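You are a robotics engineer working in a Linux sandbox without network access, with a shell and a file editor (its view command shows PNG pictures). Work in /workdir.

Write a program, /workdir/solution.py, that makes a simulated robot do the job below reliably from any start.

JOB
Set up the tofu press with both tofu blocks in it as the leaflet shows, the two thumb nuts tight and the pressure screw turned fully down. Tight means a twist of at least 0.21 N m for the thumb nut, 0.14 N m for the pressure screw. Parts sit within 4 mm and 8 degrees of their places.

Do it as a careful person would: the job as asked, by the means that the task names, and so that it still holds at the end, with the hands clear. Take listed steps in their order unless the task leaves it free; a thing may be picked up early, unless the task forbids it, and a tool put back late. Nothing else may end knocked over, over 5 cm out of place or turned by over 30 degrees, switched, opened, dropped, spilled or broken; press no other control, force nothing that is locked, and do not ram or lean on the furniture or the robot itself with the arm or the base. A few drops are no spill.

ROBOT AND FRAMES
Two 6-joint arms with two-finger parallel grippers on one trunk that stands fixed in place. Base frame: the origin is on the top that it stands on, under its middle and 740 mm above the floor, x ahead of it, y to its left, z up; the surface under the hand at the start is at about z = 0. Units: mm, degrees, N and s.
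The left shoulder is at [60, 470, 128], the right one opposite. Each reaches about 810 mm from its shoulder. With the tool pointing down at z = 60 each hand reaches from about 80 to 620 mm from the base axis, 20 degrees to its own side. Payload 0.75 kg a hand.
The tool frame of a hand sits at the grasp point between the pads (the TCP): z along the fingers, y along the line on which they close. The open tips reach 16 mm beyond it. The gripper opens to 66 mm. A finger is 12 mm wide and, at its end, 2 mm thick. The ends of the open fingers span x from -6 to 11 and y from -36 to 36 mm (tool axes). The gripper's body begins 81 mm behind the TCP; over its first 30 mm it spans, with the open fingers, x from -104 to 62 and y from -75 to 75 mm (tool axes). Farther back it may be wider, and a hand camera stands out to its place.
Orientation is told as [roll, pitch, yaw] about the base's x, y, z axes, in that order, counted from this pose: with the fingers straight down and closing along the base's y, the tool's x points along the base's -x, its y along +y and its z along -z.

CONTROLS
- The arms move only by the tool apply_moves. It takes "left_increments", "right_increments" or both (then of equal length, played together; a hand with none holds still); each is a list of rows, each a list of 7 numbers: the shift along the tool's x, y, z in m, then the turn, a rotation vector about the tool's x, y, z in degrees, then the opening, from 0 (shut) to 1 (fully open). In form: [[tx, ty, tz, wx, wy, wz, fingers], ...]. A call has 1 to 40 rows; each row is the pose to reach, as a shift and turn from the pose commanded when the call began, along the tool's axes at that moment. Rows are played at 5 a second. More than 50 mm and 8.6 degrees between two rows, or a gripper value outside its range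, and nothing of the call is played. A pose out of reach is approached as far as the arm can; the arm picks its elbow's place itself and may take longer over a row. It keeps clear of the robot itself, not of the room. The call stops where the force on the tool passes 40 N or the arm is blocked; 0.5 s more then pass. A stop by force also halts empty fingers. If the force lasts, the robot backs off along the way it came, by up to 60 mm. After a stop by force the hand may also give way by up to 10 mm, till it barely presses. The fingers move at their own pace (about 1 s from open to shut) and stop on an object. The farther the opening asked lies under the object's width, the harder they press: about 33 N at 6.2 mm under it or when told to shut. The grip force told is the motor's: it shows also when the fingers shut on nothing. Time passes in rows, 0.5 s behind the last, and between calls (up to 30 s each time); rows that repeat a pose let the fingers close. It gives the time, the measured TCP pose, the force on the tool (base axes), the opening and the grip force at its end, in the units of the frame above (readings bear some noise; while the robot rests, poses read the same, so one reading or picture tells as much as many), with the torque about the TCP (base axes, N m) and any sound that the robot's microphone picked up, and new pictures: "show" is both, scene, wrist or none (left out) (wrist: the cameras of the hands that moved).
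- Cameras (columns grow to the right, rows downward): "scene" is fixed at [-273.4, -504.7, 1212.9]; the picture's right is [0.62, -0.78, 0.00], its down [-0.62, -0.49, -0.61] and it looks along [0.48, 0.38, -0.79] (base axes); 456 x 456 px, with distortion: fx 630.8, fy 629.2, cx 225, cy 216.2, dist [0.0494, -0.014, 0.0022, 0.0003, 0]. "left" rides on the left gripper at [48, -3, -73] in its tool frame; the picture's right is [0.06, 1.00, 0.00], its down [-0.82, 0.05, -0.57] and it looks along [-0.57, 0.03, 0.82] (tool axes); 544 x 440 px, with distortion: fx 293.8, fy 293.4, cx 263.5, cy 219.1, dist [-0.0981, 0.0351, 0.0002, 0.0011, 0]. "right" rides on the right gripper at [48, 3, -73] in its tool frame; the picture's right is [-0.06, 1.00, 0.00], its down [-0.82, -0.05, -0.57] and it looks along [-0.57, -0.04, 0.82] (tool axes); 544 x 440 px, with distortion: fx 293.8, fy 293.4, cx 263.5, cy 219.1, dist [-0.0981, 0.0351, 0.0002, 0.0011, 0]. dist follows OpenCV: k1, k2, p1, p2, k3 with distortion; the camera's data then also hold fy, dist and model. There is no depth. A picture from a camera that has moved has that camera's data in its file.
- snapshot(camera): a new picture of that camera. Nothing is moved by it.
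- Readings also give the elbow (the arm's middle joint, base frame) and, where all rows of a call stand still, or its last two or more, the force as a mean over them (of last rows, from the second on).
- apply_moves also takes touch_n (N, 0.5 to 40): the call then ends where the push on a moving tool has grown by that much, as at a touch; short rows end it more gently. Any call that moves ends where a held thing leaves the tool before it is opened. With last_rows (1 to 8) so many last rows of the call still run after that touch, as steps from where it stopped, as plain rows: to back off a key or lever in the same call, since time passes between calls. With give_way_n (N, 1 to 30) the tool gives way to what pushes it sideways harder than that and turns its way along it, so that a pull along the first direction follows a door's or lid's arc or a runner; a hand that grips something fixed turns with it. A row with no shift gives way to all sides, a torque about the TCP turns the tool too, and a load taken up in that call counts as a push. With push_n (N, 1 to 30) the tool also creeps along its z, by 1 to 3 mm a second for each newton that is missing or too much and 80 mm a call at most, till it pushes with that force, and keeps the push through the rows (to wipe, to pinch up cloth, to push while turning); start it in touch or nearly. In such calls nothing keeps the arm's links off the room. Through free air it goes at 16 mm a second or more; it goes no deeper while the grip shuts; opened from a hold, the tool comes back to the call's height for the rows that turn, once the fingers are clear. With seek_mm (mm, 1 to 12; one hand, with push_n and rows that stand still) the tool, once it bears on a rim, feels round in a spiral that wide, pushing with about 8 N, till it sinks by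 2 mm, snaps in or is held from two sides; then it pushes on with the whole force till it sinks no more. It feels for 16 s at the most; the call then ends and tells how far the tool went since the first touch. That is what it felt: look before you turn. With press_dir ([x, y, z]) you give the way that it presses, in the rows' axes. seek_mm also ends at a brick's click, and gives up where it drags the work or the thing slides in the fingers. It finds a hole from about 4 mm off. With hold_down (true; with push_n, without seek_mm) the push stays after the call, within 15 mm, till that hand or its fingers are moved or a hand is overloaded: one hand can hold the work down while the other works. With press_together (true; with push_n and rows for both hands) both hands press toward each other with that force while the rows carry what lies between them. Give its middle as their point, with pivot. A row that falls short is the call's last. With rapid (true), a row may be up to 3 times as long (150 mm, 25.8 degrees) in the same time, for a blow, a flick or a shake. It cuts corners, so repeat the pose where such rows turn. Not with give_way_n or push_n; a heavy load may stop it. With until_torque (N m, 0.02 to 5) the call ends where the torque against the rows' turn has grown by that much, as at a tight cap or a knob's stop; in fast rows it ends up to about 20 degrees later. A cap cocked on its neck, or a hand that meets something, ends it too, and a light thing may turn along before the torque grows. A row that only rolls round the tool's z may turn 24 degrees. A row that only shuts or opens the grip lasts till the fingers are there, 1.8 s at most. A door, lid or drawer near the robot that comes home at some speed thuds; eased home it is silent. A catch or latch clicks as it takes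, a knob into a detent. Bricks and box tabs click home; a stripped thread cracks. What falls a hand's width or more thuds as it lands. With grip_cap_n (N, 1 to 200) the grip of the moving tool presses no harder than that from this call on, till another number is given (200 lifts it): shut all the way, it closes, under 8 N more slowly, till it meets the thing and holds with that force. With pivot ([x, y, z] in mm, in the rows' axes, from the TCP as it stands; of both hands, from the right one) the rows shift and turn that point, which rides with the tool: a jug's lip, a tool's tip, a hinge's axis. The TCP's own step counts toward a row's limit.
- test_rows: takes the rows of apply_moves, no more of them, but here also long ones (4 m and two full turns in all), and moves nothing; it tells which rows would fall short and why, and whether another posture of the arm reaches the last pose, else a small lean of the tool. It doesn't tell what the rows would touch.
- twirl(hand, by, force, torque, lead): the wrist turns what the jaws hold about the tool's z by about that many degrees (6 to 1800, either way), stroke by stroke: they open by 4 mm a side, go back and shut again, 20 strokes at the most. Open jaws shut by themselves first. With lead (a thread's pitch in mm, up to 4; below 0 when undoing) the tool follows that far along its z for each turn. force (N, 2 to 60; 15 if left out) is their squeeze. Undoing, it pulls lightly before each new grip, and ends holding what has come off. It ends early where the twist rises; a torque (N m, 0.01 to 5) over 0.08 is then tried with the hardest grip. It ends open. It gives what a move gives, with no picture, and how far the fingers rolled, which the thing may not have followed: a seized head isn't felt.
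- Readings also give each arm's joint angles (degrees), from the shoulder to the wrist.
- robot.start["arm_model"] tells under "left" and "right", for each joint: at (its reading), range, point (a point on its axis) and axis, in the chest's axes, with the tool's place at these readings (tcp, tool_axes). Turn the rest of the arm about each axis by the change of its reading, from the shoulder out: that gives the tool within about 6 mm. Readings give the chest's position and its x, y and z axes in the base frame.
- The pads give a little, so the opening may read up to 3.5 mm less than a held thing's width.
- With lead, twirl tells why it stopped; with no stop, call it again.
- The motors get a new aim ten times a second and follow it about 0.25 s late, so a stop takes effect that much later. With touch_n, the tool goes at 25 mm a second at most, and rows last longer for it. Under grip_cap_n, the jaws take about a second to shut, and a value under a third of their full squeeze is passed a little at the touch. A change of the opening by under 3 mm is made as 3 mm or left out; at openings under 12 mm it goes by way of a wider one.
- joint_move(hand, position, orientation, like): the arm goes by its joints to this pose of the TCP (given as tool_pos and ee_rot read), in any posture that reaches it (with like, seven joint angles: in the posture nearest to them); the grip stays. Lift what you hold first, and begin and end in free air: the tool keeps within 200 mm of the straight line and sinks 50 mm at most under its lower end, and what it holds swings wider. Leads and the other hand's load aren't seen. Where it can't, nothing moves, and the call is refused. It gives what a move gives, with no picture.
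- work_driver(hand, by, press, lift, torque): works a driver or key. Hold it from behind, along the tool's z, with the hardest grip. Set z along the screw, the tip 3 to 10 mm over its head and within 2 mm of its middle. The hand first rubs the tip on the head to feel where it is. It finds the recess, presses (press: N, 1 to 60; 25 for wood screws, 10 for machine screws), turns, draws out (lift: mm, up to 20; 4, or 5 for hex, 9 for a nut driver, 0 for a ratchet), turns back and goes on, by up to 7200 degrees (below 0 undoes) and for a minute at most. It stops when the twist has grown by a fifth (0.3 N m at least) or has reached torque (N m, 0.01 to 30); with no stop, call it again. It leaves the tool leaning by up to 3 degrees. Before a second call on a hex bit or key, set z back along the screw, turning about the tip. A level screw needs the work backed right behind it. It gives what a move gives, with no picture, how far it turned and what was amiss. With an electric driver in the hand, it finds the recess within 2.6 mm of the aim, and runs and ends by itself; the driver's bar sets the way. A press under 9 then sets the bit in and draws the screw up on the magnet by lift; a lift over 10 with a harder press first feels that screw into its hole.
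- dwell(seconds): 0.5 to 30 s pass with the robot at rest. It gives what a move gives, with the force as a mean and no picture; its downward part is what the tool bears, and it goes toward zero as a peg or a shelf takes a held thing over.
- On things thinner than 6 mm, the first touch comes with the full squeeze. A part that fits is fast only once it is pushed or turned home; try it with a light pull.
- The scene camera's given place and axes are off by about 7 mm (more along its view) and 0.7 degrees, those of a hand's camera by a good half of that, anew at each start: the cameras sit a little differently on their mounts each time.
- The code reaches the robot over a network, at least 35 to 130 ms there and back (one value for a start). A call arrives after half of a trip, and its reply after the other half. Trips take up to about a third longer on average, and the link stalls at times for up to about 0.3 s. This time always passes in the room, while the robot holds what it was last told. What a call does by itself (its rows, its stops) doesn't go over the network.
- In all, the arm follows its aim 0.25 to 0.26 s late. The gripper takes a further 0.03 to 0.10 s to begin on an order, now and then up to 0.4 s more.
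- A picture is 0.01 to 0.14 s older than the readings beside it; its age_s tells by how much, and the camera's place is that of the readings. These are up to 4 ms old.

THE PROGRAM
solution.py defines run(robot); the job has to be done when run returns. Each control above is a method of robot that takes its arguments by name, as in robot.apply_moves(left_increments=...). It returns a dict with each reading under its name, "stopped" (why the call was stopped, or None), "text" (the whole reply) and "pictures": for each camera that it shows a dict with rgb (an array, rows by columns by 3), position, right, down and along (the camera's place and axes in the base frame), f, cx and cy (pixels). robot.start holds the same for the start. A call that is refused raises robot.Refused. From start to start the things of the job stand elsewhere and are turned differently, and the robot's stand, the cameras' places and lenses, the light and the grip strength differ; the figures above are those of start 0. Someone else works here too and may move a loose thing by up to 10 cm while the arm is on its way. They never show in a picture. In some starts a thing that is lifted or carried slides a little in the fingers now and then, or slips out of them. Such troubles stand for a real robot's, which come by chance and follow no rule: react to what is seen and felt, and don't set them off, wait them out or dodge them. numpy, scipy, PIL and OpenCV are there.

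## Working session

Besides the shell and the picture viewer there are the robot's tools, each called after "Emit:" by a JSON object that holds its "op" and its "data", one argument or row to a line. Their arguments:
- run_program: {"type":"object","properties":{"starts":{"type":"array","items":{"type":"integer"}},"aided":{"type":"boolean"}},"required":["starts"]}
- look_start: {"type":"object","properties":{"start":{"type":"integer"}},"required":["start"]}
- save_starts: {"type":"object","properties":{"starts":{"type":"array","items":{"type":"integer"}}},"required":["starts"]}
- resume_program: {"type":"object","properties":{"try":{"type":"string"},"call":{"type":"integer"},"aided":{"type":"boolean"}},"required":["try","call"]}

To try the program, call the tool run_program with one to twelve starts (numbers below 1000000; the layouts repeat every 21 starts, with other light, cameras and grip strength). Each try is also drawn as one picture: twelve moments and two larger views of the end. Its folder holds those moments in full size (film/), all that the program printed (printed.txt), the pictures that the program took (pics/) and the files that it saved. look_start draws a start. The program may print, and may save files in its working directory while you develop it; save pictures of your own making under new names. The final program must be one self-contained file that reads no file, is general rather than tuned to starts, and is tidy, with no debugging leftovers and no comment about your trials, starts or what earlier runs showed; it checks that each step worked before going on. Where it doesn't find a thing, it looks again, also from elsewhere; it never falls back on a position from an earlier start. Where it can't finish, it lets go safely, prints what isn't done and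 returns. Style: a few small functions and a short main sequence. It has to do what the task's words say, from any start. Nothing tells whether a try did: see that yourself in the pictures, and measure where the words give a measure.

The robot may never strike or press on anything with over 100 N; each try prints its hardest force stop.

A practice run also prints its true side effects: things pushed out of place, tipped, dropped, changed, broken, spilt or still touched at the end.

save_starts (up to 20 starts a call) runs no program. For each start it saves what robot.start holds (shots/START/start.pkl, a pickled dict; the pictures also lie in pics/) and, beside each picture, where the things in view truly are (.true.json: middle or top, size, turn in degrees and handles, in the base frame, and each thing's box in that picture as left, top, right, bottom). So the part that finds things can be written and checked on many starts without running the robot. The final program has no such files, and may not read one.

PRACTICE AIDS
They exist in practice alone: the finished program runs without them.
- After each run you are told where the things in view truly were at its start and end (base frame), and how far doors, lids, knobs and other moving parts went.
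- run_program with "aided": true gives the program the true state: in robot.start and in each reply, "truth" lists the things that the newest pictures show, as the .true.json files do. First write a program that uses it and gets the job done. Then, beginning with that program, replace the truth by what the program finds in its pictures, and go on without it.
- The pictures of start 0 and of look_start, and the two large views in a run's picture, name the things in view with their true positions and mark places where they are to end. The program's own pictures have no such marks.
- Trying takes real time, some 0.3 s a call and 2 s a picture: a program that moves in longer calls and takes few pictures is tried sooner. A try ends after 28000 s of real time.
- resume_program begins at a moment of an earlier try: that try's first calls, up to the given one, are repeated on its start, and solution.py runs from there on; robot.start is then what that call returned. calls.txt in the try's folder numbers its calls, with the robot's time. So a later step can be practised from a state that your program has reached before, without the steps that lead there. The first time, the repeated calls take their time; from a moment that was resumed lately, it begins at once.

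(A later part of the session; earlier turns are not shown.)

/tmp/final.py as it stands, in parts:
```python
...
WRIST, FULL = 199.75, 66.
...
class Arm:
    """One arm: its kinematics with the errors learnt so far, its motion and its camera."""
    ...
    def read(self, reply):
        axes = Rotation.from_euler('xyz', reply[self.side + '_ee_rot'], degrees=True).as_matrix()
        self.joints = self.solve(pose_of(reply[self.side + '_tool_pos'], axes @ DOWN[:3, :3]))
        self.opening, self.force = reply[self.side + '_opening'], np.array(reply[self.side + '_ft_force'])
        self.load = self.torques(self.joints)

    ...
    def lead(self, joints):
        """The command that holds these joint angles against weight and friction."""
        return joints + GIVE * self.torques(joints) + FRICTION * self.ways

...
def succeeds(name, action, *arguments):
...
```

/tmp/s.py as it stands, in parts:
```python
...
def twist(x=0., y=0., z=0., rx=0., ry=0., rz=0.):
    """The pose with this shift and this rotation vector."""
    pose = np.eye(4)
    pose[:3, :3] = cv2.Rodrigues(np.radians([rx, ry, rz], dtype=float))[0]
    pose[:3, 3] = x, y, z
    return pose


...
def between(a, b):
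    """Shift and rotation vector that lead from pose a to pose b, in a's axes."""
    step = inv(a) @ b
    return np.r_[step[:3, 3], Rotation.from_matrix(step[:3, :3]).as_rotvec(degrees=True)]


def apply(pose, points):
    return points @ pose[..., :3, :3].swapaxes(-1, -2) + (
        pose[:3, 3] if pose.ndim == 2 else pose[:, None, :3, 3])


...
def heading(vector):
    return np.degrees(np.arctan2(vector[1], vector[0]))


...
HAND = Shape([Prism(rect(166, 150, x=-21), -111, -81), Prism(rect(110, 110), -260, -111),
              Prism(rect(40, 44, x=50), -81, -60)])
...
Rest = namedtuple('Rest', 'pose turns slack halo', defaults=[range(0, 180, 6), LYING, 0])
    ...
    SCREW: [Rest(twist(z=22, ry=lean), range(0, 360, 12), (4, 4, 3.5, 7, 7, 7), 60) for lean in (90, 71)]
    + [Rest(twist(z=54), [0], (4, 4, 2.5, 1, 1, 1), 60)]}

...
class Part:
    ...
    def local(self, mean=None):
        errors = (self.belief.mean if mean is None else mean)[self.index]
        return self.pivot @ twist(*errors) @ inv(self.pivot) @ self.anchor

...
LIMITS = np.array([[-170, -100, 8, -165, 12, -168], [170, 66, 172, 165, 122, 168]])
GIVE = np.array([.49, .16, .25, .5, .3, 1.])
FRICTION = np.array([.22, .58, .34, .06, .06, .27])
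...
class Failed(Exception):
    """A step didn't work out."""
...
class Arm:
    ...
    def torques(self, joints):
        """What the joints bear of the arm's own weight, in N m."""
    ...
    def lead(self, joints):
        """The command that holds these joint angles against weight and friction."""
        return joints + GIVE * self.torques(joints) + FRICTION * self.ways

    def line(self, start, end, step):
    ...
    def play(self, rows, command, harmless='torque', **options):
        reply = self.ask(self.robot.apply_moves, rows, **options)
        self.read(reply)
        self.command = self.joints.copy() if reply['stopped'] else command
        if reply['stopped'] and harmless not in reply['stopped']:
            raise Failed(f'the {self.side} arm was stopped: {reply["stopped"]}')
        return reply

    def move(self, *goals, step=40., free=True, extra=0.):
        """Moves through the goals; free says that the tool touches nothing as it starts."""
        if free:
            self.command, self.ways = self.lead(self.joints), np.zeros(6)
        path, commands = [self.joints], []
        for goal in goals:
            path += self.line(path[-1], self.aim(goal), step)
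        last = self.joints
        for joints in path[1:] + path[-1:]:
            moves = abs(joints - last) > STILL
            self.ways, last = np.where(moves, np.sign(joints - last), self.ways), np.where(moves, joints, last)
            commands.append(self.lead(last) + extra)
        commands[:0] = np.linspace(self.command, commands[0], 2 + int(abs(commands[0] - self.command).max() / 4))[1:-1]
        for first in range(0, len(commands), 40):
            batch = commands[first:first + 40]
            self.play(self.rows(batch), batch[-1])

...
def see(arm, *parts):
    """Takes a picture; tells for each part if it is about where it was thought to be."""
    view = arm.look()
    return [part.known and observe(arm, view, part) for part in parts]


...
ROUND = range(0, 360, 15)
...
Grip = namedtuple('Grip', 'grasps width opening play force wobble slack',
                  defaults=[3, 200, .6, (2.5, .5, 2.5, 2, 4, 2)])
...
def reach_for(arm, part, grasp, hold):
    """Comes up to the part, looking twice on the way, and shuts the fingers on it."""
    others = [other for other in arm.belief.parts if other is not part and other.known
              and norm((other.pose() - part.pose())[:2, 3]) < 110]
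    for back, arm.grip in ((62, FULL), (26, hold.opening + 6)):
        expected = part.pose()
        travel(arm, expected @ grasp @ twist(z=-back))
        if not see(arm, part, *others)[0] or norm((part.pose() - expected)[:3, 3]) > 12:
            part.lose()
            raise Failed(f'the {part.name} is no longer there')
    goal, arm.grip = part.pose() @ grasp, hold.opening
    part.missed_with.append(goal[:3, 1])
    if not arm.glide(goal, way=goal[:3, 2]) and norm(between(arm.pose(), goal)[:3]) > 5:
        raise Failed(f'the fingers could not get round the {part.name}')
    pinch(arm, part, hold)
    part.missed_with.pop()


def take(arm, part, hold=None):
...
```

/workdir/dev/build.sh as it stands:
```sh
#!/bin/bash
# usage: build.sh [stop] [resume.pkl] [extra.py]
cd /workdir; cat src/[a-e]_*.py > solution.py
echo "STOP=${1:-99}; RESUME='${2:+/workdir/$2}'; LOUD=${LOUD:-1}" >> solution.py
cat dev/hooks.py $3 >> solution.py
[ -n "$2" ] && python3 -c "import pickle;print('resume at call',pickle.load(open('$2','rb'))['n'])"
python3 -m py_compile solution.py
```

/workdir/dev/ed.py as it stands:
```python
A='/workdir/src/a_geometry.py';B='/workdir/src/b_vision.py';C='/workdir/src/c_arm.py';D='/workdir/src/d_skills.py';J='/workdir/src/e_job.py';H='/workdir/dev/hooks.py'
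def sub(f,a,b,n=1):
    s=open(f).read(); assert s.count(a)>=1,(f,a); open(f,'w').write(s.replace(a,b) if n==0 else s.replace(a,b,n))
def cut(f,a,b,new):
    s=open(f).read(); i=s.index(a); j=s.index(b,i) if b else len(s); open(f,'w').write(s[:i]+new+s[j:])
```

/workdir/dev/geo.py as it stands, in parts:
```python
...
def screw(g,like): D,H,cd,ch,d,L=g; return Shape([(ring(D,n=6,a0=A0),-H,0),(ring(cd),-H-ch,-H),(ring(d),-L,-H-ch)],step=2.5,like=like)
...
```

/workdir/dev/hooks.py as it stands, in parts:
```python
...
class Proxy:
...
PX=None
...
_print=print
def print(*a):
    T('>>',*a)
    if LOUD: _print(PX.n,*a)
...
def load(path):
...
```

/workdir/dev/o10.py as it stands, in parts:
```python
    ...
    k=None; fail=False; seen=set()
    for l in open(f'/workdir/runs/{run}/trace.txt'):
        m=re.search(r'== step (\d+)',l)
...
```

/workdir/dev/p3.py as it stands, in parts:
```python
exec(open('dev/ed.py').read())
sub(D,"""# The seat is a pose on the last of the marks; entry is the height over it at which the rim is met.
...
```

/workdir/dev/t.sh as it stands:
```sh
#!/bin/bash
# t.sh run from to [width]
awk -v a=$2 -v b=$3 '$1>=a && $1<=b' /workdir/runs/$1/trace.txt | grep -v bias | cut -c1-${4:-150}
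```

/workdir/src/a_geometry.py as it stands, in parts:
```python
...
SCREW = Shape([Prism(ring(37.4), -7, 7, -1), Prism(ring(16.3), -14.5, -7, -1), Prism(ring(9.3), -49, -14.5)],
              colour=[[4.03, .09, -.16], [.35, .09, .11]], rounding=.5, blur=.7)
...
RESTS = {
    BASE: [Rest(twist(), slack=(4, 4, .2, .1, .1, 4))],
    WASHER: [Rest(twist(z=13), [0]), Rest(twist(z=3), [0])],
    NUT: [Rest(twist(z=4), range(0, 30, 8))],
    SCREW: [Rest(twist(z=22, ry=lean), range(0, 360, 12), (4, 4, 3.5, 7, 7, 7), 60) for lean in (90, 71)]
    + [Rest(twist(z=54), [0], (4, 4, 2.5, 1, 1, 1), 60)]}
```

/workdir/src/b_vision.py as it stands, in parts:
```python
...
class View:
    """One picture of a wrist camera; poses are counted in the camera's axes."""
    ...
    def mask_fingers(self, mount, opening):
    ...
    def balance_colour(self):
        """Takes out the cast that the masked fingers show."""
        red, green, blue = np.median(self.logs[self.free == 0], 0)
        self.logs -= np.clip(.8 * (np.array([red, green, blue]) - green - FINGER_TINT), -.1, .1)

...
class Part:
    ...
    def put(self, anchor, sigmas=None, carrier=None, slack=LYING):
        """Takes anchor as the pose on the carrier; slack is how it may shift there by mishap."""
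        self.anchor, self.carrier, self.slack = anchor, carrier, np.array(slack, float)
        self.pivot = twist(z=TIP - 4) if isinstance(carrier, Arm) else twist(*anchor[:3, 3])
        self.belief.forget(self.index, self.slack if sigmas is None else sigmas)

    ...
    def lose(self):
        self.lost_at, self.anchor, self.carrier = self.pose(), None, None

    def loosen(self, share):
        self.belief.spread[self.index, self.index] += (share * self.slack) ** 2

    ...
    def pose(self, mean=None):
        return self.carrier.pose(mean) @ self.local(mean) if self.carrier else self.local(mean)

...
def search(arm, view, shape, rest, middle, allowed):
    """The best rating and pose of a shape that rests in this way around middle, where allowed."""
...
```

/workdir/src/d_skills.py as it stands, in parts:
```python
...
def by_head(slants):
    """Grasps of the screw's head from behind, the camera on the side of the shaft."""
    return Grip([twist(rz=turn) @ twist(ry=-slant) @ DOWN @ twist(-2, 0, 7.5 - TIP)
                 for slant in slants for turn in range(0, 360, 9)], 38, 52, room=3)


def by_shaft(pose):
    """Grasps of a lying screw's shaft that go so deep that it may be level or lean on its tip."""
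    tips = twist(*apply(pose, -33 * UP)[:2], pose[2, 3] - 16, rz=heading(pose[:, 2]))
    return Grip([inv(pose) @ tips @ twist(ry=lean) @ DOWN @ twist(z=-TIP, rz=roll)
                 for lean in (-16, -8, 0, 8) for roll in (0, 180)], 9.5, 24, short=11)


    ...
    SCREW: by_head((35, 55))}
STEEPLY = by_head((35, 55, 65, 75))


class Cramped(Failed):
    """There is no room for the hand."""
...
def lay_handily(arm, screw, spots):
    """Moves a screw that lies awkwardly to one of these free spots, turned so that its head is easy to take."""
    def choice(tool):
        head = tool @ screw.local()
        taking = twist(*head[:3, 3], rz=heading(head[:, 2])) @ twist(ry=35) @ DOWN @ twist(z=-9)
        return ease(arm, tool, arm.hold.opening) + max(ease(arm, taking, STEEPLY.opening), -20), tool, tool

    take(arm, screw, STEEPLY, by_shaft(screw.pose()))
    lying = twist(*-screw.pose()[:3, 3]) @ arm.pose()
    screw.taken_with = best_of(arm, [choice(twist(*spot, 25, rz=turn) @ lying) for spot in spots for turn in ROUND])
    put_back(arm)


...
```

View /workdir/dev/m1.png

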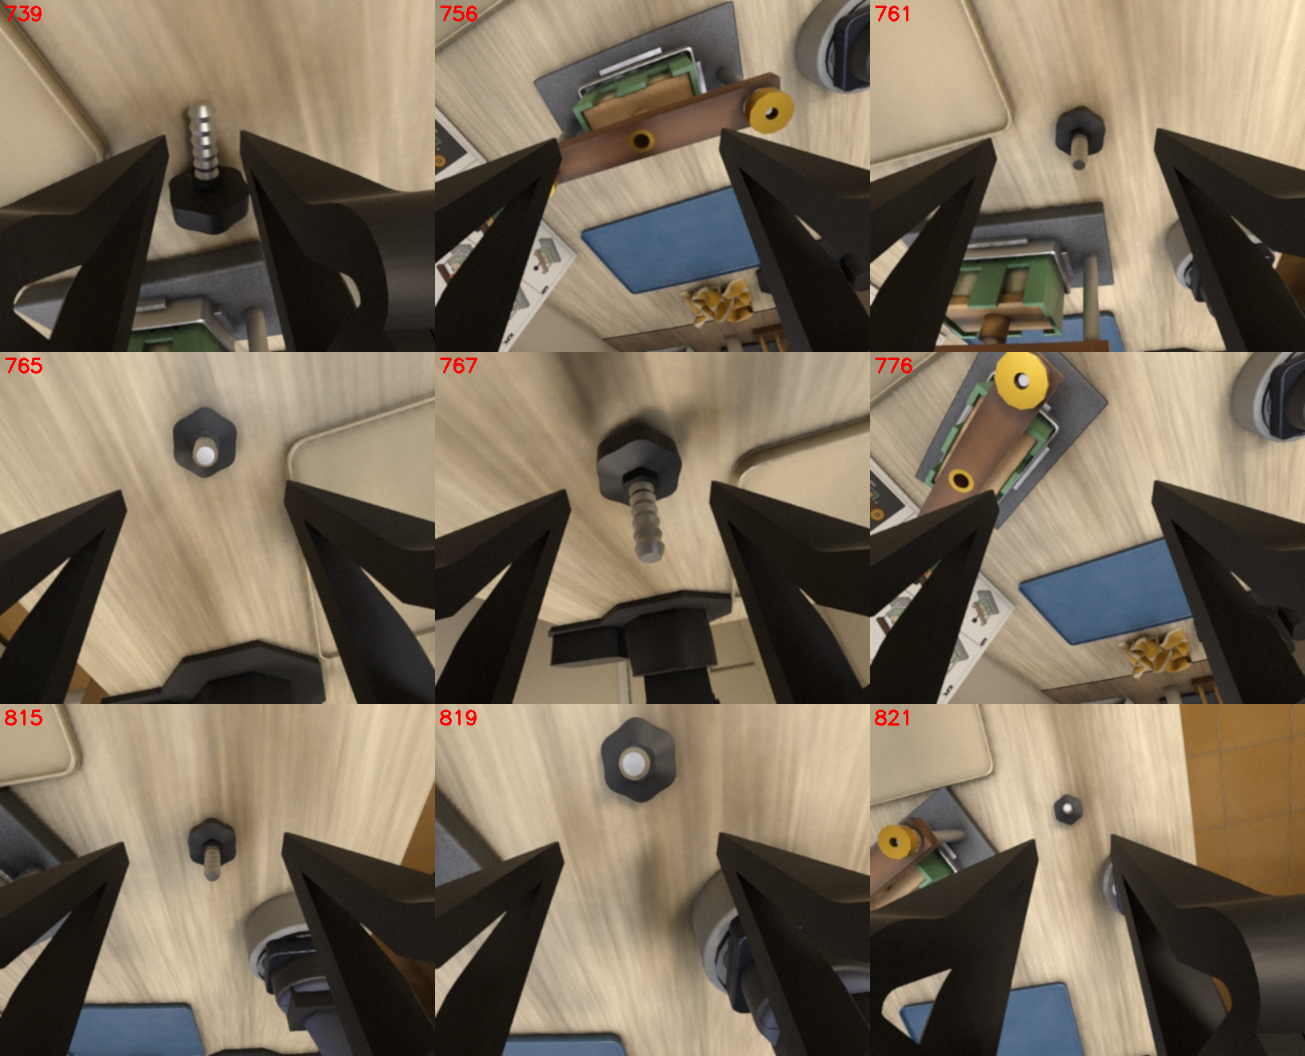

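```bash
cd /workdir && cat > dev/x3.py <<'EOF'
def run(robot):
    global PX; PX=Proxy(robot); st=robot.start
    _print(st['text'][:1500])
    b,k=load('/workdir/runs/057_start202/ck11.pkl'); a=b.right
    a.read(st); a.command=a.lead(a.joints); a.grip=FULL; _print(a.joints, a.pose())
    _p=Arm.play
    def play(s,*x,**k):
        r=_p(s,*x,**k); _print([l for l in r['text'].split('\n') if not l.startswith(('left_','chest','left j'))]); return r
    Arm.play=play
    succeeds('park',park,a)
    _print(a.joints)
    try:
        r=robot.joint_move(hand='right',position=[260,-423,260],orientation=[0,0,0]); _print(r['text'][:900])
    except robot.Refused as e: _print('refused',e)
EOF
LOUD=1 dev/build.sh 99 "" dev/x3.py; python3 -c "
import pickle
m=pickle.load(open('/workdir/shots/0/start.pkl','rb'))['arm_model']['right']
for j in (m['joints'] if 'joints' in m else m): print(j if not isinstance(j,dict) else (j['at'],j['range']))"
```

```text
at
range
point
axis
slides
tcp
tool_axes
```

Emit:
{"op": "resume_program", "data": {
  "try": "056_start202",
  "call": 782,
  "aided": true
}}

```text
start 202: the program ran to its end; ended at 1165 s after 2 calls; force stops 0; side effects: none; picture: runs/058_start202/film.png
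truly, at the start (base frame, mm): tofu press base middle [251.0, -7.0, 71.0], turned 46.0 degrees; drip pan middle [200.0, 284.0, 14.0], turned -91.0 degrees; tofu mold middle [303.0, 283.0, 35.0], turned -91.0 degrees; tofu block middle [398.0, 326.0, 24.0], turned -91.0 degrees; tofu block middle [408.0, 247.0, 24.0], turned 50.0 degrees; pressing plate middle [213.0, -300.0, 19.0], turned -90.0 degrees; cross bar middle [283.0, -300.0, 12.0], turned -90.0 degrees; nylon washer middle [381.0, -230.0, 15.0], turned -90.0 degrees; nylon washer middle [381.0, -290.0, 15.0], turned -90.0 degrees; thumb nut middle [430.0, -211.0, 12.0], turned 94.0 degrees; thumb nut middle [433.0, -383.0, 12.0], turned 66.0 degrees; pressure screw middle [113.0, -168.0, 20.0], turned 159.0 degrees; beige prep tray middle [316.0, -300.0, 15.0], turned -90.0 degrees; blue prep tray middle [295.0, 273.0, 6.0], turned -91.0 degrees; tofu press leaflet middle [586.0, 0.0, 133.0], turned -90.0 degrees
truly, at the end (base frame, mm): tofu press base middle [311.0, -78.0, 71.0], turned 23.0 degrees; drip pan middle [310.0, -78.0, 32.0], turned 23.0 degrees; tofu mold middle [311.0, -77.0, 57.0], turned 24.0 degrees; tofu block middle [287.0, -88.0, 54.0], turned 24.0 degrees; tofu block middle [335.0, -67.0, 54.0], turned 24.0 degrees; pressing plate middle [311.0, -77.0, 89.0], turned 24.0 degrees; cross bar middle [312.0, -77.0, 120.0], turned -157.0 degrees; thumb nut middle [396.0, -42.0, 140.0], turned 133.0 degrees; thumb nut middle [226.0, -114.0, 140.0], turned 177.0 degrees; napkin middle [272.0, 514.0, 17.0], its own corners [[213.0, 577.0, 1.0], [194.0, 437.0, 1.0], [351.0, 448.0, 1.0], [334.0, 594.0, 1.0]], 25% lying open; beige prep tray middle [317.0, -302.0, 15.0], turned -90.0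 degrees; blue prep tray middle [295.0, 273.0, 6.0], turned -91.0 degrees; bamboo peg middle [197.0, 775.0, 52.0], turned -90.0 degrees; bamboo peg middle [153.0, 775.0, 52.0], turned -90.0 degrees; chopstick cup middle [286.0, 798.0, 50.0], turned -90.0 degrees; bamboo peg middle [109.0, 775.0, 52.0], turned -90.0 degrees
taken
[ 81.7  46.5  47.8   7.9 125.7   7.2] [[ -0.1  -1.   -0.3 105.3]
 [ -0.8   0.3  -0.6 -42.1]
 [  0.6   0.1  -0.8 117.8]
 [  0.    0.    0.    1. ]]
['t: 1163.2', 'right_tool_pos: [99.7, -43.3, 122.6]', 'right_ee_rot: [4.3, 39.9, 78.3]', 'right_ft_force: [1.7, 12.2, -0.7]', 'right_moment: [-0.06, 0.02, 0.06]', 'right_opening: 66.0', 'right_grasp_force: 0.0', 'right_joint angles: [81.7, 45.4, 0.0, 48.6, 7.9, 125.5, 7.2]', 'right_elbow: [96.9, -217.2, 295.8]', 'right hand out of reach, approached as far as the arm can: row 1 (row 1: joint 5 at its end (1 is at the shoulder); short by 16.0 mm and 1.0 degrees)', "right joints allow a turn about the tool's z of: [160.0, -180.0]"]
[ 81.7  45.4  48.6   7.9 125.4   7.2]
t: 1165.3
left_tool_pos: [260.1, 426.7, 262.3]
left_ee_rot: [1.6, -0.1, 2.0]
left_ft_force: [0.2, -1.0, 0.3]
left_moment: [0.01, -0.01, 0.0]
left_opening: 66.0
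left_grasp_force: 0.0
left_joint angles: [13.6, -28.6, 0.0, 110.6, -1.5, 98.4, 15.4]
left_elbow: [-29.1, 491.0, 420.0]
right_tool_pos: [260.6, -421.2, 257.8]
right_ee_rot: [-0.1, 0.8, 0.6]
right_ft_force: [2.1, 0.1, 1.9]
right_moment: [0.04, 0.05, 0.03]
right_opening: 66.0
right_grasp_force: 0.1
right_joint angles: [13.6, -28.0, 0.0, 111.0, 0.1, 97.8, 13.0]
right_elbow: [-26.1, -491.1, 421.1]
chest position: [0.0, -0.1, 128.1]
chest axes: [[1.0, -0.0001, 0.0], [0.0001, 1.0, 0.0], [0.0, 0.0, 1.0]]
```

```bash
cd /workdir && python3 -c "
import pickle
m=pickle.load(open('/workdir/shots/0/start.pkl','rb'))['arm_model']['right']
print(m['at'],m['range'])"; grep -h -c "out of reach" runs/05[2-7]_*/trace.txt | tr '\n' ' '; echo; grep -H "out of reach" runs/0[45]*_*/trace.txt | sed 's/runs\///; s/\/trace.txt//; s/F \[.*right hand out/ out/; s/F \[.*left hand out/ out/; s/approached as far as the arm can//' | cut -c1-190 | tail -40
```

```text
[50.88, 10.81, 0.0, 70.42, -0.01, 99.87, 50.5] [[-175.0, 175.0], [-104.0, 70.0], [0.0, 0.0], [2.0, 178.0], [-175.0, 175.0], [-105.0, 126.0], [-175.0, 175.0]]
0 0 0 0 0 0 0 0 0 0 0 0 0 0 0 0 0 0 0 0 0 0 0 0 0 0 0 
045_start34:831 apply r [265.  -27.5 199.8]  out of reach, : row 3 (row 3: joint 5 at its end (1 is at the shoulder); short by 11.0 mm and 1.0 degrees)
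045_start34:832 apply r [265.3 -29.8 199.3]  out of reach, : row 2 (row 2: joint 5 at its end (1 is at the shoulder); short by 1.0 mm and 6.0 degrees)
045_start34:837 apply r [225.9 -21.5 199.1]  out of reach, : row 1 (row 1: joint 6 at its end (1 is at the shoulder); short by 5.0 mm and 1.0 degrees)
045_start42:1292 apply r [197.2  -6.7 223.6]  out of reach, : row 3 (row 3: joint 5 at its end (1 is at the shoulder); short by 17.0 mm and 1.0 degrees)
045_start42:1293 apply r [196.9  -7.7 226. ]  out of reach, : row 1 (row 1: joint 5 at its end (1 is at the shoulder); short by 2.0 mm and 4.0 degrees)
045_start42:1401 apply r [198.4  -7.7 236. ]  out of reach, : row 2 (row 2: joint 5 at its end (1 is at the shoulder); short by 8.0 mm and 0.0 degrees)
045_start42:1402 apply r [199.5  -5.8 238.1]  out of reach, : row 1 (row 1: joint 5 at its end (1 is at the shoulder); short by 6.0 mm and 3.0 degrees)
046_start111:682 apply r [203.8   2.7 200.7]  out of reach, : row 3 (row 3: joint 5 at its end (1 is at the shoulder); short by 14.0 mm and 1.0 degrees)
046_start111:683 apply r [202.   -0.5 200.9]  out of reach, : row 2 (row 2: joint 5 at its end (1 is at the shoulder); short by 2.0 mm and 6.0 degrees)
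046_start46:741 apply r [191.9  -6.7 166.2]  out of reach, : row 3 (row 3: joint 5 at its end (1 is at the shoulder); short by 8.0 mm and 0.0 degrees)
046_start46:743 apply r [194.3  -8.6 191.5]  out of reach, : row 2 (row 2: joint 5 at its end (1 is at the shoulder); short by 22.0 mm and 0.0 degrees)
046_start46:744 apply r [194.  -12.8 191.1]  out of reach, : row 2 (row 2: joint 5 at its end (1 is at the shoulder); short by 3.0 mm and 6.0 degrees)
046_start95:700 apply r [ 420.4 -304.1  114.1]  out of reach, : row 35 (row 35: joint 5 at its end (1 is at the shoulder); short by 4.0 mm and 2.0 degrees)
048_start107:704 apply r [203.7   5.1 197.4]  out of reach, : row 3 (row 3: joint 5 at its end (1 is at the shoulder); short by 20.0 mm and 2.0 degrees)
048_start107:705 apply r [203.5   3.8 197.2]  out of reach, : row 1 (row 1: joint 5 at its end (1 is at the shoulder); short by 2.0 mm and 4.0 degrees)
048_start115:789 apply r [217.2   3.3 200.4]  out of reach, : row 2 (row 2: joint 5 at its end (1 is at the shoulder); short by 10.0 mm and 1.0 degrees)
048_start115:790 apply r [215.6  -0.4 199.9]  out of reach, : row 2 (row 2: joint 5 at its end (1 is at the shoulder); short by 2.0 mm and 6.0 degrees)
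048_start116:719 apply r [ 419.4 -303.1  109.7]  out of reach, : row 37 (row 37: joint 5 at its end (1 is at the shoulder); short by 4.0 mm and 2.0 degrees)
051_start137:757 apply r [ 419.5 -304.9  110.2]  out of reach, : row 35 (row 35: joint 5 at its end (1 is at the shoulder); short by 3.0 mm and 3.0 degrees)
058_start202:719 apply r [ 99.7 -43.3 122.6]  out of reach, : row 1 (row 1: joint 5 at its end (1 is at the shoulder); short by 16.0 mm and 1.0 degrees)
```

```bash
cd /workdir && cp -r src dev/src_v7 && cat > /tmp/e6.py <<'EOF'
exec(open('dev/ed.py').read())
sub(A,'''    + [Rest(twist(z=54), [0], (4, 4, 2.5, 1, 1, 1), 60)]}''','''    + [Rest(pose, [0], (4, 4, 2.5, 1, 1, 1), 60) for pose in (twist(z=54), twist(z=9, ry=180))]}''')
sub(C,'''        return joints + GIVE * self.torques(joints) + FRICTION * self.ways
''','''        return np.clip(joints + GIVE * self.torques(joints) + FRICTION * self.ways, LIMITS[0] - 2, LIMITS[1] + 2)
''')
sub(C,'''        self.command = self.joints.copy() if reply['stopped'] else command
        if reply['stopped'] and harmless not in reply['stopped']:
            raise Failed(f'the {self.side} arm was stopped: {reply["stopped"]}')
''','''        why = reply['stopped'] or 'out of reach' * ('out of reach' in reply['text'])
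        self.command = self.joints.copy() if why else command
        if why and harmless not in why:
            raise Failed(f'the {self.side} arm was stopped: {why}')
''')
sub(C,'''        last = self.joints
        for joints in path[1:]''','''        if len(goals) == 1 and abs(path[-1] - path[0]).max() > 170:
            raise Failed(f'the {self.side} wrist would have to swing round')
        last = self.joints
        for joints in path[1:]''')
sub(D,'''        if not see(arm, part, *others)[0] or norm((part.pose() - expected)[:3, 3]) > 12:
''','''        shown = see(arm, part, *others)[0]
        shift, turn = np.split(between(expected, part.pose()), 2)
        if not shown or norm(shift) > 12 or norm(turn) > 20:
''')
sub(D,'''STEEPLY = by_head((35, 55, 65, 75))
''','''STEEPLY = by_head((35, 55, 65, 75))
UPENDED = Grip([twist(z=-36, rz=turn) @ twist(ry=-slant) @ twist(z=-9) for slant in (45, 55) for turn in ROUND],
               9.5, 24, room=3)
''')
sub(D,'''    take(arm, screw, STEEPLY, by_shaft(screw.pose()))
    lying = twist(*-screw.pose()[:3, 3]) @ arm.pose()
''','''    if screw.pose()[2, 2] < -.9:
        take(arm, screw, UPENDED)
        grasp = inv(screw.local())
        lying = twist(ry=90) @ twist(rz=-heading(grasp[:, 2])) @ grasp
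    else:
        take(arm, screw, STEEPLY, by_shaft(screw.pose()))
        lying = twist(*-screw.pose()[:3, 3]) @ arm.pose()
''')
sub(D,'"""Moves a screw that lies awkwardly to one of these free spots, turned so that its head is easy to take."""','"""Lays an awkward or upended screw on one of these free spots, turned so that its head is easy to take."""')
EOF
python3 /tmp/e6.py; cat > /tmp/t1.py <<'EOF'
exec(''.join(open('/workdir/src/%s.py'%n).read() for n in 'a_geometry b_vision c_arm d_skills e_job'.split()))
np.set_printoptions(precision=2,suppress=True)
S=twist(74,-115,7,ry=180)
for g in UPENDED.grasps[:1]: 
    t=S@g; print(t, 'camera z', apply(t,np.array([48,0,-73.])))
    l=twist(z=25)@twist(ry=90) @ twist(rz=-heading(g[:, 2])) @ g; print(l, apply(l,HAND.points)[:,2].min(), apply(t,HAND.points)[:,2].min())
EOF
python3 /tmp/t1.py
```

```text
[[  -0.71    0.      0.71   67.64]
 [   0.      1.      0.   -115.  ]
 [  -0.71    0.     -0.71   49.36]
 [   0.      0.      0.      1.  ]] camera z [ -17.92 -115.     67.04]
[[  0.71   0.     0.71 -42.36]
 [ -0.    -1.     0.    -0.  ]
 [  0.71  -0.    -0.71  31.36]
 [  0.     0.     0.     1.  ]] 15.100505063388301 42.29289321881345
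```

```bash
cd /workdir && cat > /tmp/e7.py <<'EOF'
exec(open('dev/ed.py').read())
sub(C,"""why = reply['stopped'] or 'out of reach' * ('out of reach' in reply['text'])""","""why = 'out of reach' if 'out of reach' in reply['text'] else reply['stopped']""")
EOF
python3 /tmp/e7.py; cat > dev/x4.py <<'EOF'
_load=load
def load(path):
    st=PX.start; b,k=_load(path); PX.n=700
    for a in (b.left,b.right):
        a.read(st); a.command=a.lead(a.joints); a.grip=FULL
    b.screw.put(twist(105,-170,60)); b.screw.lose(); b.base.loosen(2); succeeds('r',review,b)
    return b,k
EOF
LOUD=1 dev/build.sh 99 runs/057_start202/ck11.pkl dev/x4.py
```

```text
resume at call 718
```

Emit:
{"op": "resume_program", "data": {
  "try": "056_start202",
  "call": 700,
  "aided": true
}}

```text
start 202: the program ran to its end; ended at 1477 s after 283 calls; force stops 0; side effects: none; picture: runs/059_start202/film.png
truly, at the start (base frame, mm): tofu press base middle [251.0, -7.0, 71.0], turned 46.0 degrees; drip pan middle [200.0, 284.0, 14.0], turned -91.0 degrees; tofu mold middle [303.0, 283.0, 35.0], turned -91.0 degrees; tofu block middle [398.0, 326.0, 24.0], turned -91.0 degrees; tofu block middle [408.0, 247.0, 24.0], turned 50.0 degrees; pressing plate middle [213.0, -300.0, 19.0], turned -90.0 degrees; cross bar middle [283.0, -300.0, 12.0], turned -90.0 degrees; nylon washer middle [381.0, -230.0, 15.0], turned -90.0 degrees; nylon washer middle [381.0, -290.0, 15.0], turned -90.0 degrees; thumb nut middle [430.0, -211.0, 12.0], turned 94.0 degrees; thumb nut middle [433.0, -383.0, 12.0], turned 66.0 degrees; pressure screw middle [113.0, -168.0, 20.0], turned 159.0 degrees; beige prep tray middle [316.0, -300.0, 15.0], turned -90.0 degrees; blue prep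 tray middle [295.0, 273.0, 6.0], turned -91.0 degrees; tofu press leaflet middle [586.0, 0.0, 133.0], turned -90.0 degrees
truly, at the end (base frame, mm): tofu press base middle [230.0, -29.0, 71.0], turned -5.0 degrees; drip pan middle [229.0, -29.0, 32.0], turned -5.0 degrees; tofu mold middle [230.0, -27.0, 57.0], turned -4.0 degrees; tofu block middle [204.0, -26.0, 54.0], turned -4.0 degrees; tofu block middle [257.0, -29.0, 54.0], turned -4.0 degrees; pressing plate middle [230.0, -27.0, 89.0], turned -4.0 degrees; cross bar middle [231.0, -29.0, 120.0], turned 175.0 degrees; thumb nut middle [321.0, -36.0, 140.0], turned 106.0 degrees; thumb nut middle [138.0, -22.0, 140.0], turned 149.0 degrees; pressure screw middle [231.0, -29.0, 133.0], turned 7.0 degrees; napkin middle [272.0, 514.0, 17.0], its own corners [[213.0, 577.0, 1.0], [194.0, 437.0, 1.0], [351.0, 448.0, 1.0], [334.0, 594.0, 1.0]], 25% lying open; beige prep tray middle [316.0, -300.0, 15.0], turned -90.0 degrees; blue prep tray middle [295.0, 273.0, 6.0], turned -91.0 degrees; bamboo peg middle [197.0, 775.0, 52.0], turned -90.0 degrees; bamboo peg middle [153.0, 775.0, 52.0], turned -90.0 degrees; chopstick cup middle [286.0, 798.0, 50.0], turned -90.0 degrees
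703 == step 11 pressure screw
711 pressure screw: the pressure screw is no longer there
730 pressure screw: the fingers could not get round the pressure screw
746 pressure screw: the pressure screw is no longer there
761 pressure screw: the pressure screw is no longer there
785 pressure screw: the fingers shut to 0 mm on the pressure screw
979 The pressure screw is down and has borne 0.90 N m.
979 == end
last step 11 pressure screw calls 983
```

```bash
cd /workdir && dev/t.sh 059_start202 704 830 150 | grep -v "obs [bcnwtdm]\|bias\|obs screw holder\|obs pressing\|apply l" | cut -c1-150 | head -130
```

```text
704 apply r [  99.1 -213.8  260.8] F [1.9 5.1 1.9] M 0.1 op 66.0 0.1 
705    search SCREW 0.54 [166.3  88.1  21.6]
705    search SCREW 0.67 [ 115.2 -167.9   22.7]
705    search SCREW 0.74 [ 113.2 -177.7   52.6]
705    search SCREW 0.71 [ 117.5 -163.3    9.1]
706 apply r [ 109.1 -195.6  119.6] F [-1.   0.9  2. ] M -0.06 op 66.0 0.1 
707    search SCREW 0.72 [ 115.8 -166.9   18.5]
707    search SCREW 0.86 [ 115.1 -168.2   21.7]
707    search SCREW 0.61 [ 109.9 -176.5   53.2]
707    search SCREW 0.84 [ 116.8 -162.6    9.1]
707    obs pressure screw 0.8660093768053954 r0.87 s0.89/65 r0.86 s0.84/66 shift [ 2.3  0.3 -3.2 -0.1  0.6  1.4] at [ 115.7 -166.4   18.3]
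708 test every row is in reach
709 apply r [ 107.  -175.6   88.3] F [-0.2  0.6  2.4] M 0.02 op 66.0 0.0 
710 apply r [ 106.9 -176.    87.8] F [ 0.6 -0.1  2.5] M 0.0 op 66.0 0.1 
711    obs pressure screw 0.7768373184308168 r0.51 s0.43/83 r0.49 s0.46/82 r0.78 s0.72/60 r0.80 s0.79/56 shift [  0.8   0.1  -4.2   5.7 -36.7   2.9] a
711 >> pressure screw: the pressure screw is no longer there
713 apply r [ 106.8 -176.3   87.4] F [ 1.3 -0.6  1.9] M 0.01 op 66.0 0.1 
714 apply r [ 108.  -176.1  139.2] F [-0.9  0.6 -3. ] M -0.02 op 66.0 0.1 
715 apply r [214.7 -66.4 230.9] F [-3.1 -5.2 -2.6] M 0.02 op 66.0 0.1 
716 apply r [218.  -63.2 231.6] F [-2.2 -7.  -3.9] M 0.03 op 66.0 0.1 
719 apply r [ 110.5 -204.4  263. ] F [1.6 3.3 2.1] M 0.05 op 66.0 0.1 
720    search SCREW 0.59 [ 121.  -160.2   19.8]
720    search SCREW 0.67 [ 116.3 -168.1   23.6]
720    search SCREW 0.78 [ 115.1 -175.5   53. ]
720    search SCREW 0.73 [ 117.4 -163.4    8.8]
721 apply r [ 110.7 -192.8  118.8] F [0.1 0.4 2.5] M -0.1 op 66.0 0.0 
722    search SCREW 0.69 [ 115.3 -167.2   19.1]
722    search SCREW 0.85 [ 115.6 -167.5   19.5]
722    search SCREW 0.59 [ 109.5 -176.7   52.8]
722    search SCREW 0.84 [ 116.8 -163.     9.5]
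722    obs pressure screw 0.8534458050053357 r0.85 s0.86/65 r0.85 s0.85/65 shift [ 1.3  0.  -2.1  0.8  0.1  0.9] at [ 115.7 -166.2   17.4]
723 test every row is in reach
724 apply r [ 118.5 -144.2   81. ] F [0.  0.3 1.7] M 0.04 op 66.0 0.0 
725    obs pressure screw 0.7832988207641397 r0.69 s0.71/68 r0.66 s0.77/68 r0.78 s0.79/61 shift [ 1.6  0.4 -3.3  7.7 -6.9 -1. ] at [ 116.5 -164.1   14
726 apply r [ 124.  -133.1   44.3] F [ -1.9 -16.6  10.4] M 0.14 op 30.1 0.1 
727    obs pressure screw 0.6828641120560238 r0.68 s0.63/66 r0.65 s0.71/66 r0.71 s0.69/61 r0.75 s0.79/51 shift [ 0.  -0.2 -0.4  0.2  0.2 -4.4] at [ 11
728 apply r [ 125.9 -136.8   32.9] F [0.6 0.9 3.9] M 0.03 op 23.9 0.0 
729 apply r [ 125.4 -133.9   31.9] F [-0.2 -0.6 10.2] M 0.13 op 24.2 0.2 
730 apply r [ 124.7 -133.3   31.5] F [-2.  -5.6 15.8] M -0.21 op 24.2 0.3 
730    glide False [  0.4  -2.2 -20.3] [ 0.4  0.2 -0.4]
730 >> pressure screw: the fingers could not get round the pressure screw
732 apply r [ 125.6 -133.1   31.1] F [-2.  -9.  14.4] M -0.14 op 36.0 0.0 
733 apply r [ 126.5 -137.1   73.1] F [ 0.6 -0.1 -3.3] M 0.07 op 36.0 0.1 
734 apply r [217.3 -62.8 231.6] F [-2.4 -6.4 -3.1] M -0.08 op 66.0 0.1 
737 apply r [ 110.  -204.9  262.3] F [0.2 4.  2.6] M -0.09 op 66.0 0.1 
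738    search SCREW 0.58 [ 118.  -158.2   22.6]
738    search SCREW 0.68 [ 115.4 -166.3   22.2]
738    search SCREW 0.77 [ 114.8 -173.7   53. ]
738    search SCREW 0.74 [ 117.4 -161.4    8. ]
739 apply r [ 111.4 -191.9  120.3] F [-0.8  0.4  2.2] M -0.03 op 66.0 0.1 
740    search SCREW 0.73 [ 114.9 -167.7   20.1]
740    search SCREW 0.85 [ 114.9 -166.2   18.5]
740    search SCREW 0.59 [ 109.3 -175.2   52.1]
740    search SCREW 0.83 [ 115.3 -162.6   10.5]
740    obs pressure screw 0.8580952877525956 r0.86 s0.90/65 r0.85 s0.85/65 shift [ 0.1 -0.1 -1.   0.3 -1.3  3.8] at [ 115.1 -165.4   18. ]
741 test every row is in reach
742 apply r [  99.8 -194.9  113.4] F [ 0.2  4.5 -0.6] M -0.05 op 66.0 0.1 
743 apply r [ 100.1 -195.6   78.8] F [-0.4  1.3  1.7] M 0.03 op 66.0 0.0 
744    obs pressure screw 0.8558758893664612 r0.66 s0.63/70 r0.63 s0.68/70 r0.86 s0.87/48 shift [ 0.6  0.1 -1.7  0.6 -6.8  3.2] at [ 115.6 -164.2   16
745 apply r [ 106.1 -170.6   51. ] F [ 0.  -4.  -0.2] M 0.0 op 58.0 0.1 
746    obs pressure screw 0.6416027115601624 r0.65 s0.51/68 r0.62 s0.61/68 r0.64 s0.61/70 r0.79 s0.76/48 shift [ -4.2  -0.   -1.2  -9.2 -30.4  32.7] a
746 >> pressure screw: the pressure screw is no longer there
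748 apply r [ 105.8 -169.8   51.1] F [ 0.6 -1.6  0.1] M -0.05 op 66.0 0.0 
749 apply r [ 107.5 -171.4  103.1] F [ 0.4  0.  -3.1] M -0.03 op 66.0 0.1 
750 apply r [209.  -66.4 228.7] F [-1.6 -5.4 -3.2] M 0.06 op 66.0 0.1 
751 apply r [215.  -60.  230.2] F [-0.7 -1.1 -0.1] M 0.06 op 66.0 0.0 
754 apply r [ 109.4 -203.3  265.6] F [0.5 3.9 2.6] M 0.07 op 66.0 0.0 
755    search SCREW 0.6 [ 118.6 -162.    21.8]
755    search SCREW 0.68 [ 114.9 -166.1   22.9]
755    search SCREW 0.79 [ 114.3 -174.6   52.6]
755    search SCREW 0.73 [ 116.8 -162.4    9.5]
756 apply r [ 108.9 -192.3  116.1] F [0.6 0.9 2.8] M 0.05 op 66.0 0.0 
757    search SCREW 0.72 [ 114.7 -166.8   19.1]
757    search SCREW 0.86 [ 114.4 -167.3   20.7]
757    search SCREW 0.6 [ 113.9 -177.2   53.3]
757    search SCREW 0.83 [ 116.2 -162.1    9.4]
757    obs pressure screw 0.8600268653174449 r0.86 s0.89/66 r0.86 s0.89/66 shift [ 1.5  0.1 -2.6  0.1 -0.1  1.7] at [ 114.9 -165.7   18.3]
758 test every row is in reach
759 apply r [ 106.7 -174.7  114.5] F [0.1 3.6 0.8] M -0.09 op 66.0 0.0 
760 apply r [ 105.9 -174.7   87.8] F [1.  1.3 2.3] M 0.01 op 66.0 0.0 
761    obs pressure screw 0.8431471020498302 r0.49 s0.44/83 r0.51 s0.46/83 r0.84 s0.78/54 shift [  1.4  -0.3  -4.6   4.1 -42.8   3.8] at [ 115.5 -162.
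761 >> pressure screw: the pressure screw is no longer there
763 apply r [ 105.8 -175.    87.4] F [1.3 0.3 1.9] M 0.03 op 66.0 0.1 
764 apply r [ 107.2 -174.5  141.3] F [-1.   0.  -1.7] M 0.0 op 66.0 0.0 
765 apply r [214.1 -65.8 228.6] F [-2.5 -6.1 -2.7] M 0.07 op 66.0 0.1 
766 apply r [218.  -63.2 229.7] F [-2.9 -5.5 -2.6] M 0.07 op 66.0 0.0 
769 apply r [ 109.9 -202.5  261.8] F [2.4 3.  2.2] M 0.06 op 66.0 0.0 
770    search SCREW 0.58 [ 117.  -160.8   20.4]
770    search SCREW 0.66 [ 115.  -166.2   21.9]
770    search SCREW 0.75 [ 114.1 -175.2   52.4]
770    search SCREW 0.72 [ 116.8 -161.7    9.1]
771 apply r [ 109.6 -193.9  119. ] F [-0.7 -0.3  2.3] M 0.06 op 66.0 0.1 
772    search SCREW 0.71 [ 114.  -168.    22.3]
772    search SCREW 0.85 [ 114.2 -167.3   20.6]
772    search SCREW 0.61 [ 113.5 -177.    52.6]
772    search SCREW 0.84 [ 115.6 -161.2    8.8]
772    obs pressure screw 0.8464640057038045 r0.85 s0.88/65 r0.85 s0.88/65 shift [ 1.7 -0.2 -2.6  0.9 -0.3  0.6] at [ 114.6 -165.7   18. ]
773 test every row is in reach
774 apply r [ 117.5 -144.4   80.3] F [ 0.7 -0.7 -0.1] M 0.03 op 66.0 0.0 
775    obs pressure screw 0.7146481328223677 r0.71 s0.74/68 r0.67 s0.78/68 r0.81 s0.76/64 shift [ 0.4 -0.2 -1.3  0.2 -0.2  2.7] at [ 114.8 -164.7   17
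776 apply r [ 118.3 -135.8   43.7] F [1.  0.8 2.3] M 0.02 op 30.1 0.1 
777    obs pressure screw 0.7732994897325484 r0.77 s0.76/66 r0.80 s0.82/64 shift [ 0.4 -0.1 -0.5  0.  -0.1  0.4] at [ 114.9 -164.4   16.5]
778 apply r [ 116.4 -135.5   37.7] F [-0.2 -0.1  1.7] M -0.05 op 23.9 0.1 
779 apply r [ 117.8 -134.4   33.1] F [-0.3 -0.8  2.2] M 0.01 op 23.9 0.3 
780 apply r [ 117.  -132.6   30.4] F [-1.1  0.9  2.3] M -0.04 op 23.9 0.1 
781 apply r [ 117.  -133.6   25.4] F [-1.   0.6  4. ] M 0.04 op 23.9 0.1 
782 apply r [ 119.  -131.3   23.8] F [0.3 1.3 6.7] M -0.01 op 23.9 0.7 
783 apply r [ 119.7 -130.9   23.2] F [-0.5  0.5 11.6] M 0.01 op 24.2 0.9 
783    glide False [-1.6 -1.4 -6.2] [0.7 0.9 0.3]
784 apply r [ 117.9 -132.1   19.8] F [-0.8  2.8  5.5] M 0.06 op 0.0 23.7 {'grip_cap_n': 200}
785 apply r [ 117.9 -132.1   19.8] F [0.3 3.2 5.1] M 0.03 op 0.0 24.5 
785 >> pressure screw: the fingers shut to 0 mm on the pressure screw
787 apply r [ 122.9 -133.    20.1] F [ 2.3 -0.4  2.6] M 0.06 op 11.8 0.1 
788 apply r [ 119.9 -135.6   70.1] F [-0.7  0.3 -3.1] M -0.05 op 12.1 0.1 
789 apply r [218.2 -62.1 229.3] F [-1.8 -6.3 -3.9] M -0.05 op 65.4 0.0 
792 apply r [ 107.9 -204.6  261.6] F [1.4 4.1 1.4] M 0.06 op 65.4 0.0 
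793    search SCREW 0.59 [ 117.2 -169.6   21.9]
793    search SCREW 0.67 [ 113.9 -176.4   20.9]
793    search SCREW 0.79 [ 112.4 -182.1   53. ]
793    search SCREW 0.76 [ 114.9 -172.7   10.6]
794 apply r [ 107.6 -199.7  120.3] F [-0.8  0.2  2.1] M -0.03 op 65.4 0.0 
795    search SCREW 0.65 [ 111.8 -179.5   23.1]
795    search SCREW 0.83 [ 114.2 -175.9   20.5]
795    search SCREW 0.6 [ 113.5 -185.    52. ]
795    search SCREW 0.84 [ 114.7 -172.    11.3]
795    obs pressure screw 0.8527825225232193 r0.85 s0.84/82 r0.84 s0.93/82 shift [-0.  -0.  -1.  -1.  -0.1 -0. ] at [ 114.7 -172.    12.3]
796 test every row is in reach
797 apply r [ 157.4 -190.1   93.4] F [0.1 0.8 1.5] M 0.07 op 65.4 0.1 
798    obs pressure screw 0.8674450520225869 r0.87 s0.79/82 r0.87 s0.83/82 shift [-0.3  0.6  2.8  0.4  0.3 -0. ] at [ 115.1 -171.4    9.5]
799 apply r [ 133.5 -180.4   66.4] F [0.9 0.1 2.2] M 0.04 op 30.4 0.1 
```

```bash
cd /workdir && sed -n 1,40p dev/prof.py; nproc; for r in runs/05[2-7]_start*/trace.txt runs/051_*/trace.txt; do grep "search SCREW" $r | awk -v r=$r '{n[$1]++} END{s=""; for(k in n) s=s" "k; if(s!="") print r,s}'; done | cut -c1-150 | head -50
```

```text
import sys,pickle,cProfile,pstats,time
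src=''.join(open('/workdir/src/'+f).read() for f in sorted(__import__('os').listdir('/workdir/src')) if f.endswith('.py'))
exec(compile(src,'/tmp/sol.py','exec')); open('/tmp/sol.py','w').write(src)
class R: start=pickle.load(open('/workdir/shots/0/start.pkl','rb'))
def load(path):
    st=pickle.load(open(path,'rb')); b=Bench(R); B=b.left.belief; B.mean,B.spread=st['mean'],st['spread']
    for x,d in zip((b.left,b.right),st['arms']): vars(x).update(d)
    for p,d in zip(B.parts,st['parts']):
        vars(p).update(d)
        if isinstance(p.lost_at,list): p.lost_at=None
        if isinstance(p.carrier,str): p.carrier=getattr(b,p.carrier); p.carrier.held=p
        elif p.carrier: p.carrier=B.parts[p.carrier-1]
    return b
def snap(run,n):
    o=pickle.load(open('/workdir/runs/%s/l%04d.pkl'%(run,n),'rb')); R.snapshot=staticmethod(lambda camera:{'pictures':{camera:o['pic']}}); return o
if __name__=='__main__':
    t=time.process_time(); b=load('/workdir/runs/039_start3/ck10.pkl'); print('init',time.process_time()-t)
    snap('039_start3',406); P=cProfile.Profile(time.process_time); P.enable()
    t=time.process_time(); print(see(b.right,b.base,b.bar,b.washers[1])); print('see',time.process_time()-t)
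    P.disable(); pstats.Stats(P).sort_stats('cumtime').print_stats(16)
    b=load('/workdir/runs/039_start3/ck6.pkl'); snap('039_start3',267); v=b.right.look()
    P=cProfile.Profile(time.process_time); P.enable()
    for p in b.stock[b.right]:
        t=time.process_time(); spot(b.right,v,p,(350,-270),.72); print(p.name,p.known,round(time.process_time()-t,1))
    P.disable(); pstats.Stats(P).sort_stats('cumtime').print_stats(14)
2
runs/052_start138/trace.txt  249 703 705 735 737
runs/052_start139/trace.txt  239 241 243 688 690 692 694 722 724
runs/052_start142/trace.txt  263 712 714 743 745
runs/052_start143/trace.txt  226 670 672 701 703
runs/052_start144/trace.txt  232 546 711 713 742 744
runs/052_start148/trace.txt  226 730 732 761 763
runs/052_start150/trace.txt  219 736 738 749 751 782 784
runs/052_start151/trace.txt  221 668 670 700 702
runs/052_start153/trace.txt  236 675 677 707 709
runs/052_start157/trace.txt  219 668 670 697 699
runs/052_start158/trace.txt  242 706 708
runs/053_start149/trace.txt  220
runs/054_start168/trace.txt  225 671 673 675
runs/054_start173/trace.txt  221 687 689
runs/054_start175/trace.txt  219 666 668
runs/054_start176/trace.txt  206 375 674 676 678 680
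runs/054_start177/trace.txt  224 678 680
runs/054_start182/trace.txt  233 687 689
runs/054_start183/trace.txt  221 223 225 661 663
runs/054_start187/trace.txt  230 689 691 693 695
runs/054_start190/trace.txt  241 696 698 727 729
runs/054_start191/trace.txt  214 666 668 699 701
runs/054_start192/trace.txt  213 691 693 712 714 732 734 764 766
runs/054_start199/trace.txt  218 710 712
runs/055_start192/trace.txt  691 693 722 724
runs/057_start202/trace.txt  257 270 720 722 751 753
runs/051_start126/trace.txt  216 675 677 679
runs/051_start127/trace.txt  244 756 758
runs/051_start128/trace.txt  218 661 663
runs/051_start129/trace.txt  225 679 681 762 764 776 778
runs/051_start130/trace.txt  249 705 707 736 738
runs/051_start131/trace.txt  230 664 666
runs/051_start132/trace.txt  201 634 636 657 659 680 682 700 702
runs/051_start133/trace.txt  264 746 748
runs/051_start134/trace.txt  194 643 645 647 649 651
runs/051_start135/trace.txt  220 672 674
runs/051_start136/trace.txt  239 674 676 707 709
runs/051_start137/trace.txt  268 753 755
```

```bash
cd /workdir && cat > dev/o11.py <<'EOF'
import glob,re,os,sys
os.environ['OMP_NUM_THREADS']='1'
exec(open('/workdir/dev/prof.py').read().split("if __name__")[0])
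def views(pats):
    for r in sorted(sum((glob.glob('/workdir/runs/'+p) for p in pats),[])):
        ns=sorted({int(l.split()[0]) for l in open(r+'/trace.txt') if 'search SCREW' in l})
        for n in ns:
            o=pickle.load(open(r+'/l%04d.pkl'%n,'rb'))
            s=[t for t in o['truth'] if 'screw' in t['name']] if o['truth'] else []
            k=[p for p in o['parts'] if p[0]=='pressure screw']
            if n>400 and k and o['tcp'][2,3]<240: yield os.path.basename(r),n,o,k[0][1]
class FA:
    def __init__(s,o): s.o=o
    def camera(s): return s.o['cam']
def mkview(o):
    v=View(o['pic']); v.mask_fingers(o['mount'],o['opening']); v.balance_colour(); return v
if __name__=='__main__':
  for r,n,o,p in views(sys.argv[1:]):
    v=mkview(o); mid=p[:2,3]
    f=[search(FA(o),v,SCREW,rest,mid,lambda g:norm(g-mid,axis=1)<70).rating for rest in RESTS[SCREW]]
    print(r,n,'%3.0f'%o['tcp'][2,3],' '.join('%.2f'%x for x in f),' margin %.2f'%(max(f[:3])-f[3]),flush=True)
EOF
python3 dev/o11.py '052_*' '057_*' '059_*' > /tmp/a.txt & python3 dev/o11.py '054_*' '051_*' > /tmp/b.txt; wait; cat /tmp/a.txt /tmp/b.txt | sort -k9 -n | awk '{print}' | head -24; wc -l /tmp/a.txt /tmp/b.txt
```

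```text
059_start202 795 120 0.65 0.82 0.60 0.84  margin -0.02
059_start202 722 118 0.72 0.83 0.59 0.84  margin -0.01
059_start202 757 115 0.72 0.85 0.59 0.84  margin 0.01
059_start202 707 119 0.69 0.86 0.62 0.84  margin 0.02
059_start202 740 119 0.72 0.86 0.58 0.83  margin 0.02
059_start202 772 118 0.71 0.86 0.61 0.84  margin 0.02
051_start136 676 121 0.71 0.74 0.61 0.61  margin 0.13
051_start130 707 121 0.80 0.75 0.65 0.65  margin 0.15
051_start126 679 120 0.85 0.79 0.66 0.64  margin 0.20
051_start132 702 180 0.81 0.80 0.56 0.61  margin 0.20
052_start157 670 120 0.75 0.76 0.59 0.56  margin 0.20
054_start173 689 118 0.85 0.74 0.64 0.65  margin 0.20
054_start199 712 123 0.61 0.80 0.62 0.59  margin 0.20
051_start129 778 196 0.87 0.85 0.65 0.67  margin 0.21
051_start136 709 117 0.67 0.85 0.67 0.64  margin 0.21
052_start151 670 122 0.83 0.77 0.69 0.62  margin 0.21
054_start168 675 122 0.83 0.81 0.59 0.62  margin 0.21
054_start177 680 116 0.81 0.89 0.69 0.68  margin 0.21
051_start129 764 196 0.88 0.86 0.70 0.66  margin 0.22
051_start132 682 181 0.83 0.82 0.59 0.60  margin 0.22
052_start144 713 119 0.85 0.80 0.65 0.63  margin 0.22
051_start130 738 119 0.71 0.90 0.62 0.66  margin 0.23
051_start131 666 119 0.88 0.79 0.65 0.65  margin 0.23
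054_start182 689 118 0.68 0.81 0.56 0.58  margin 0.23
  31 /tmp/a.txt
  36 /tmp/b.txt
  67 total
```

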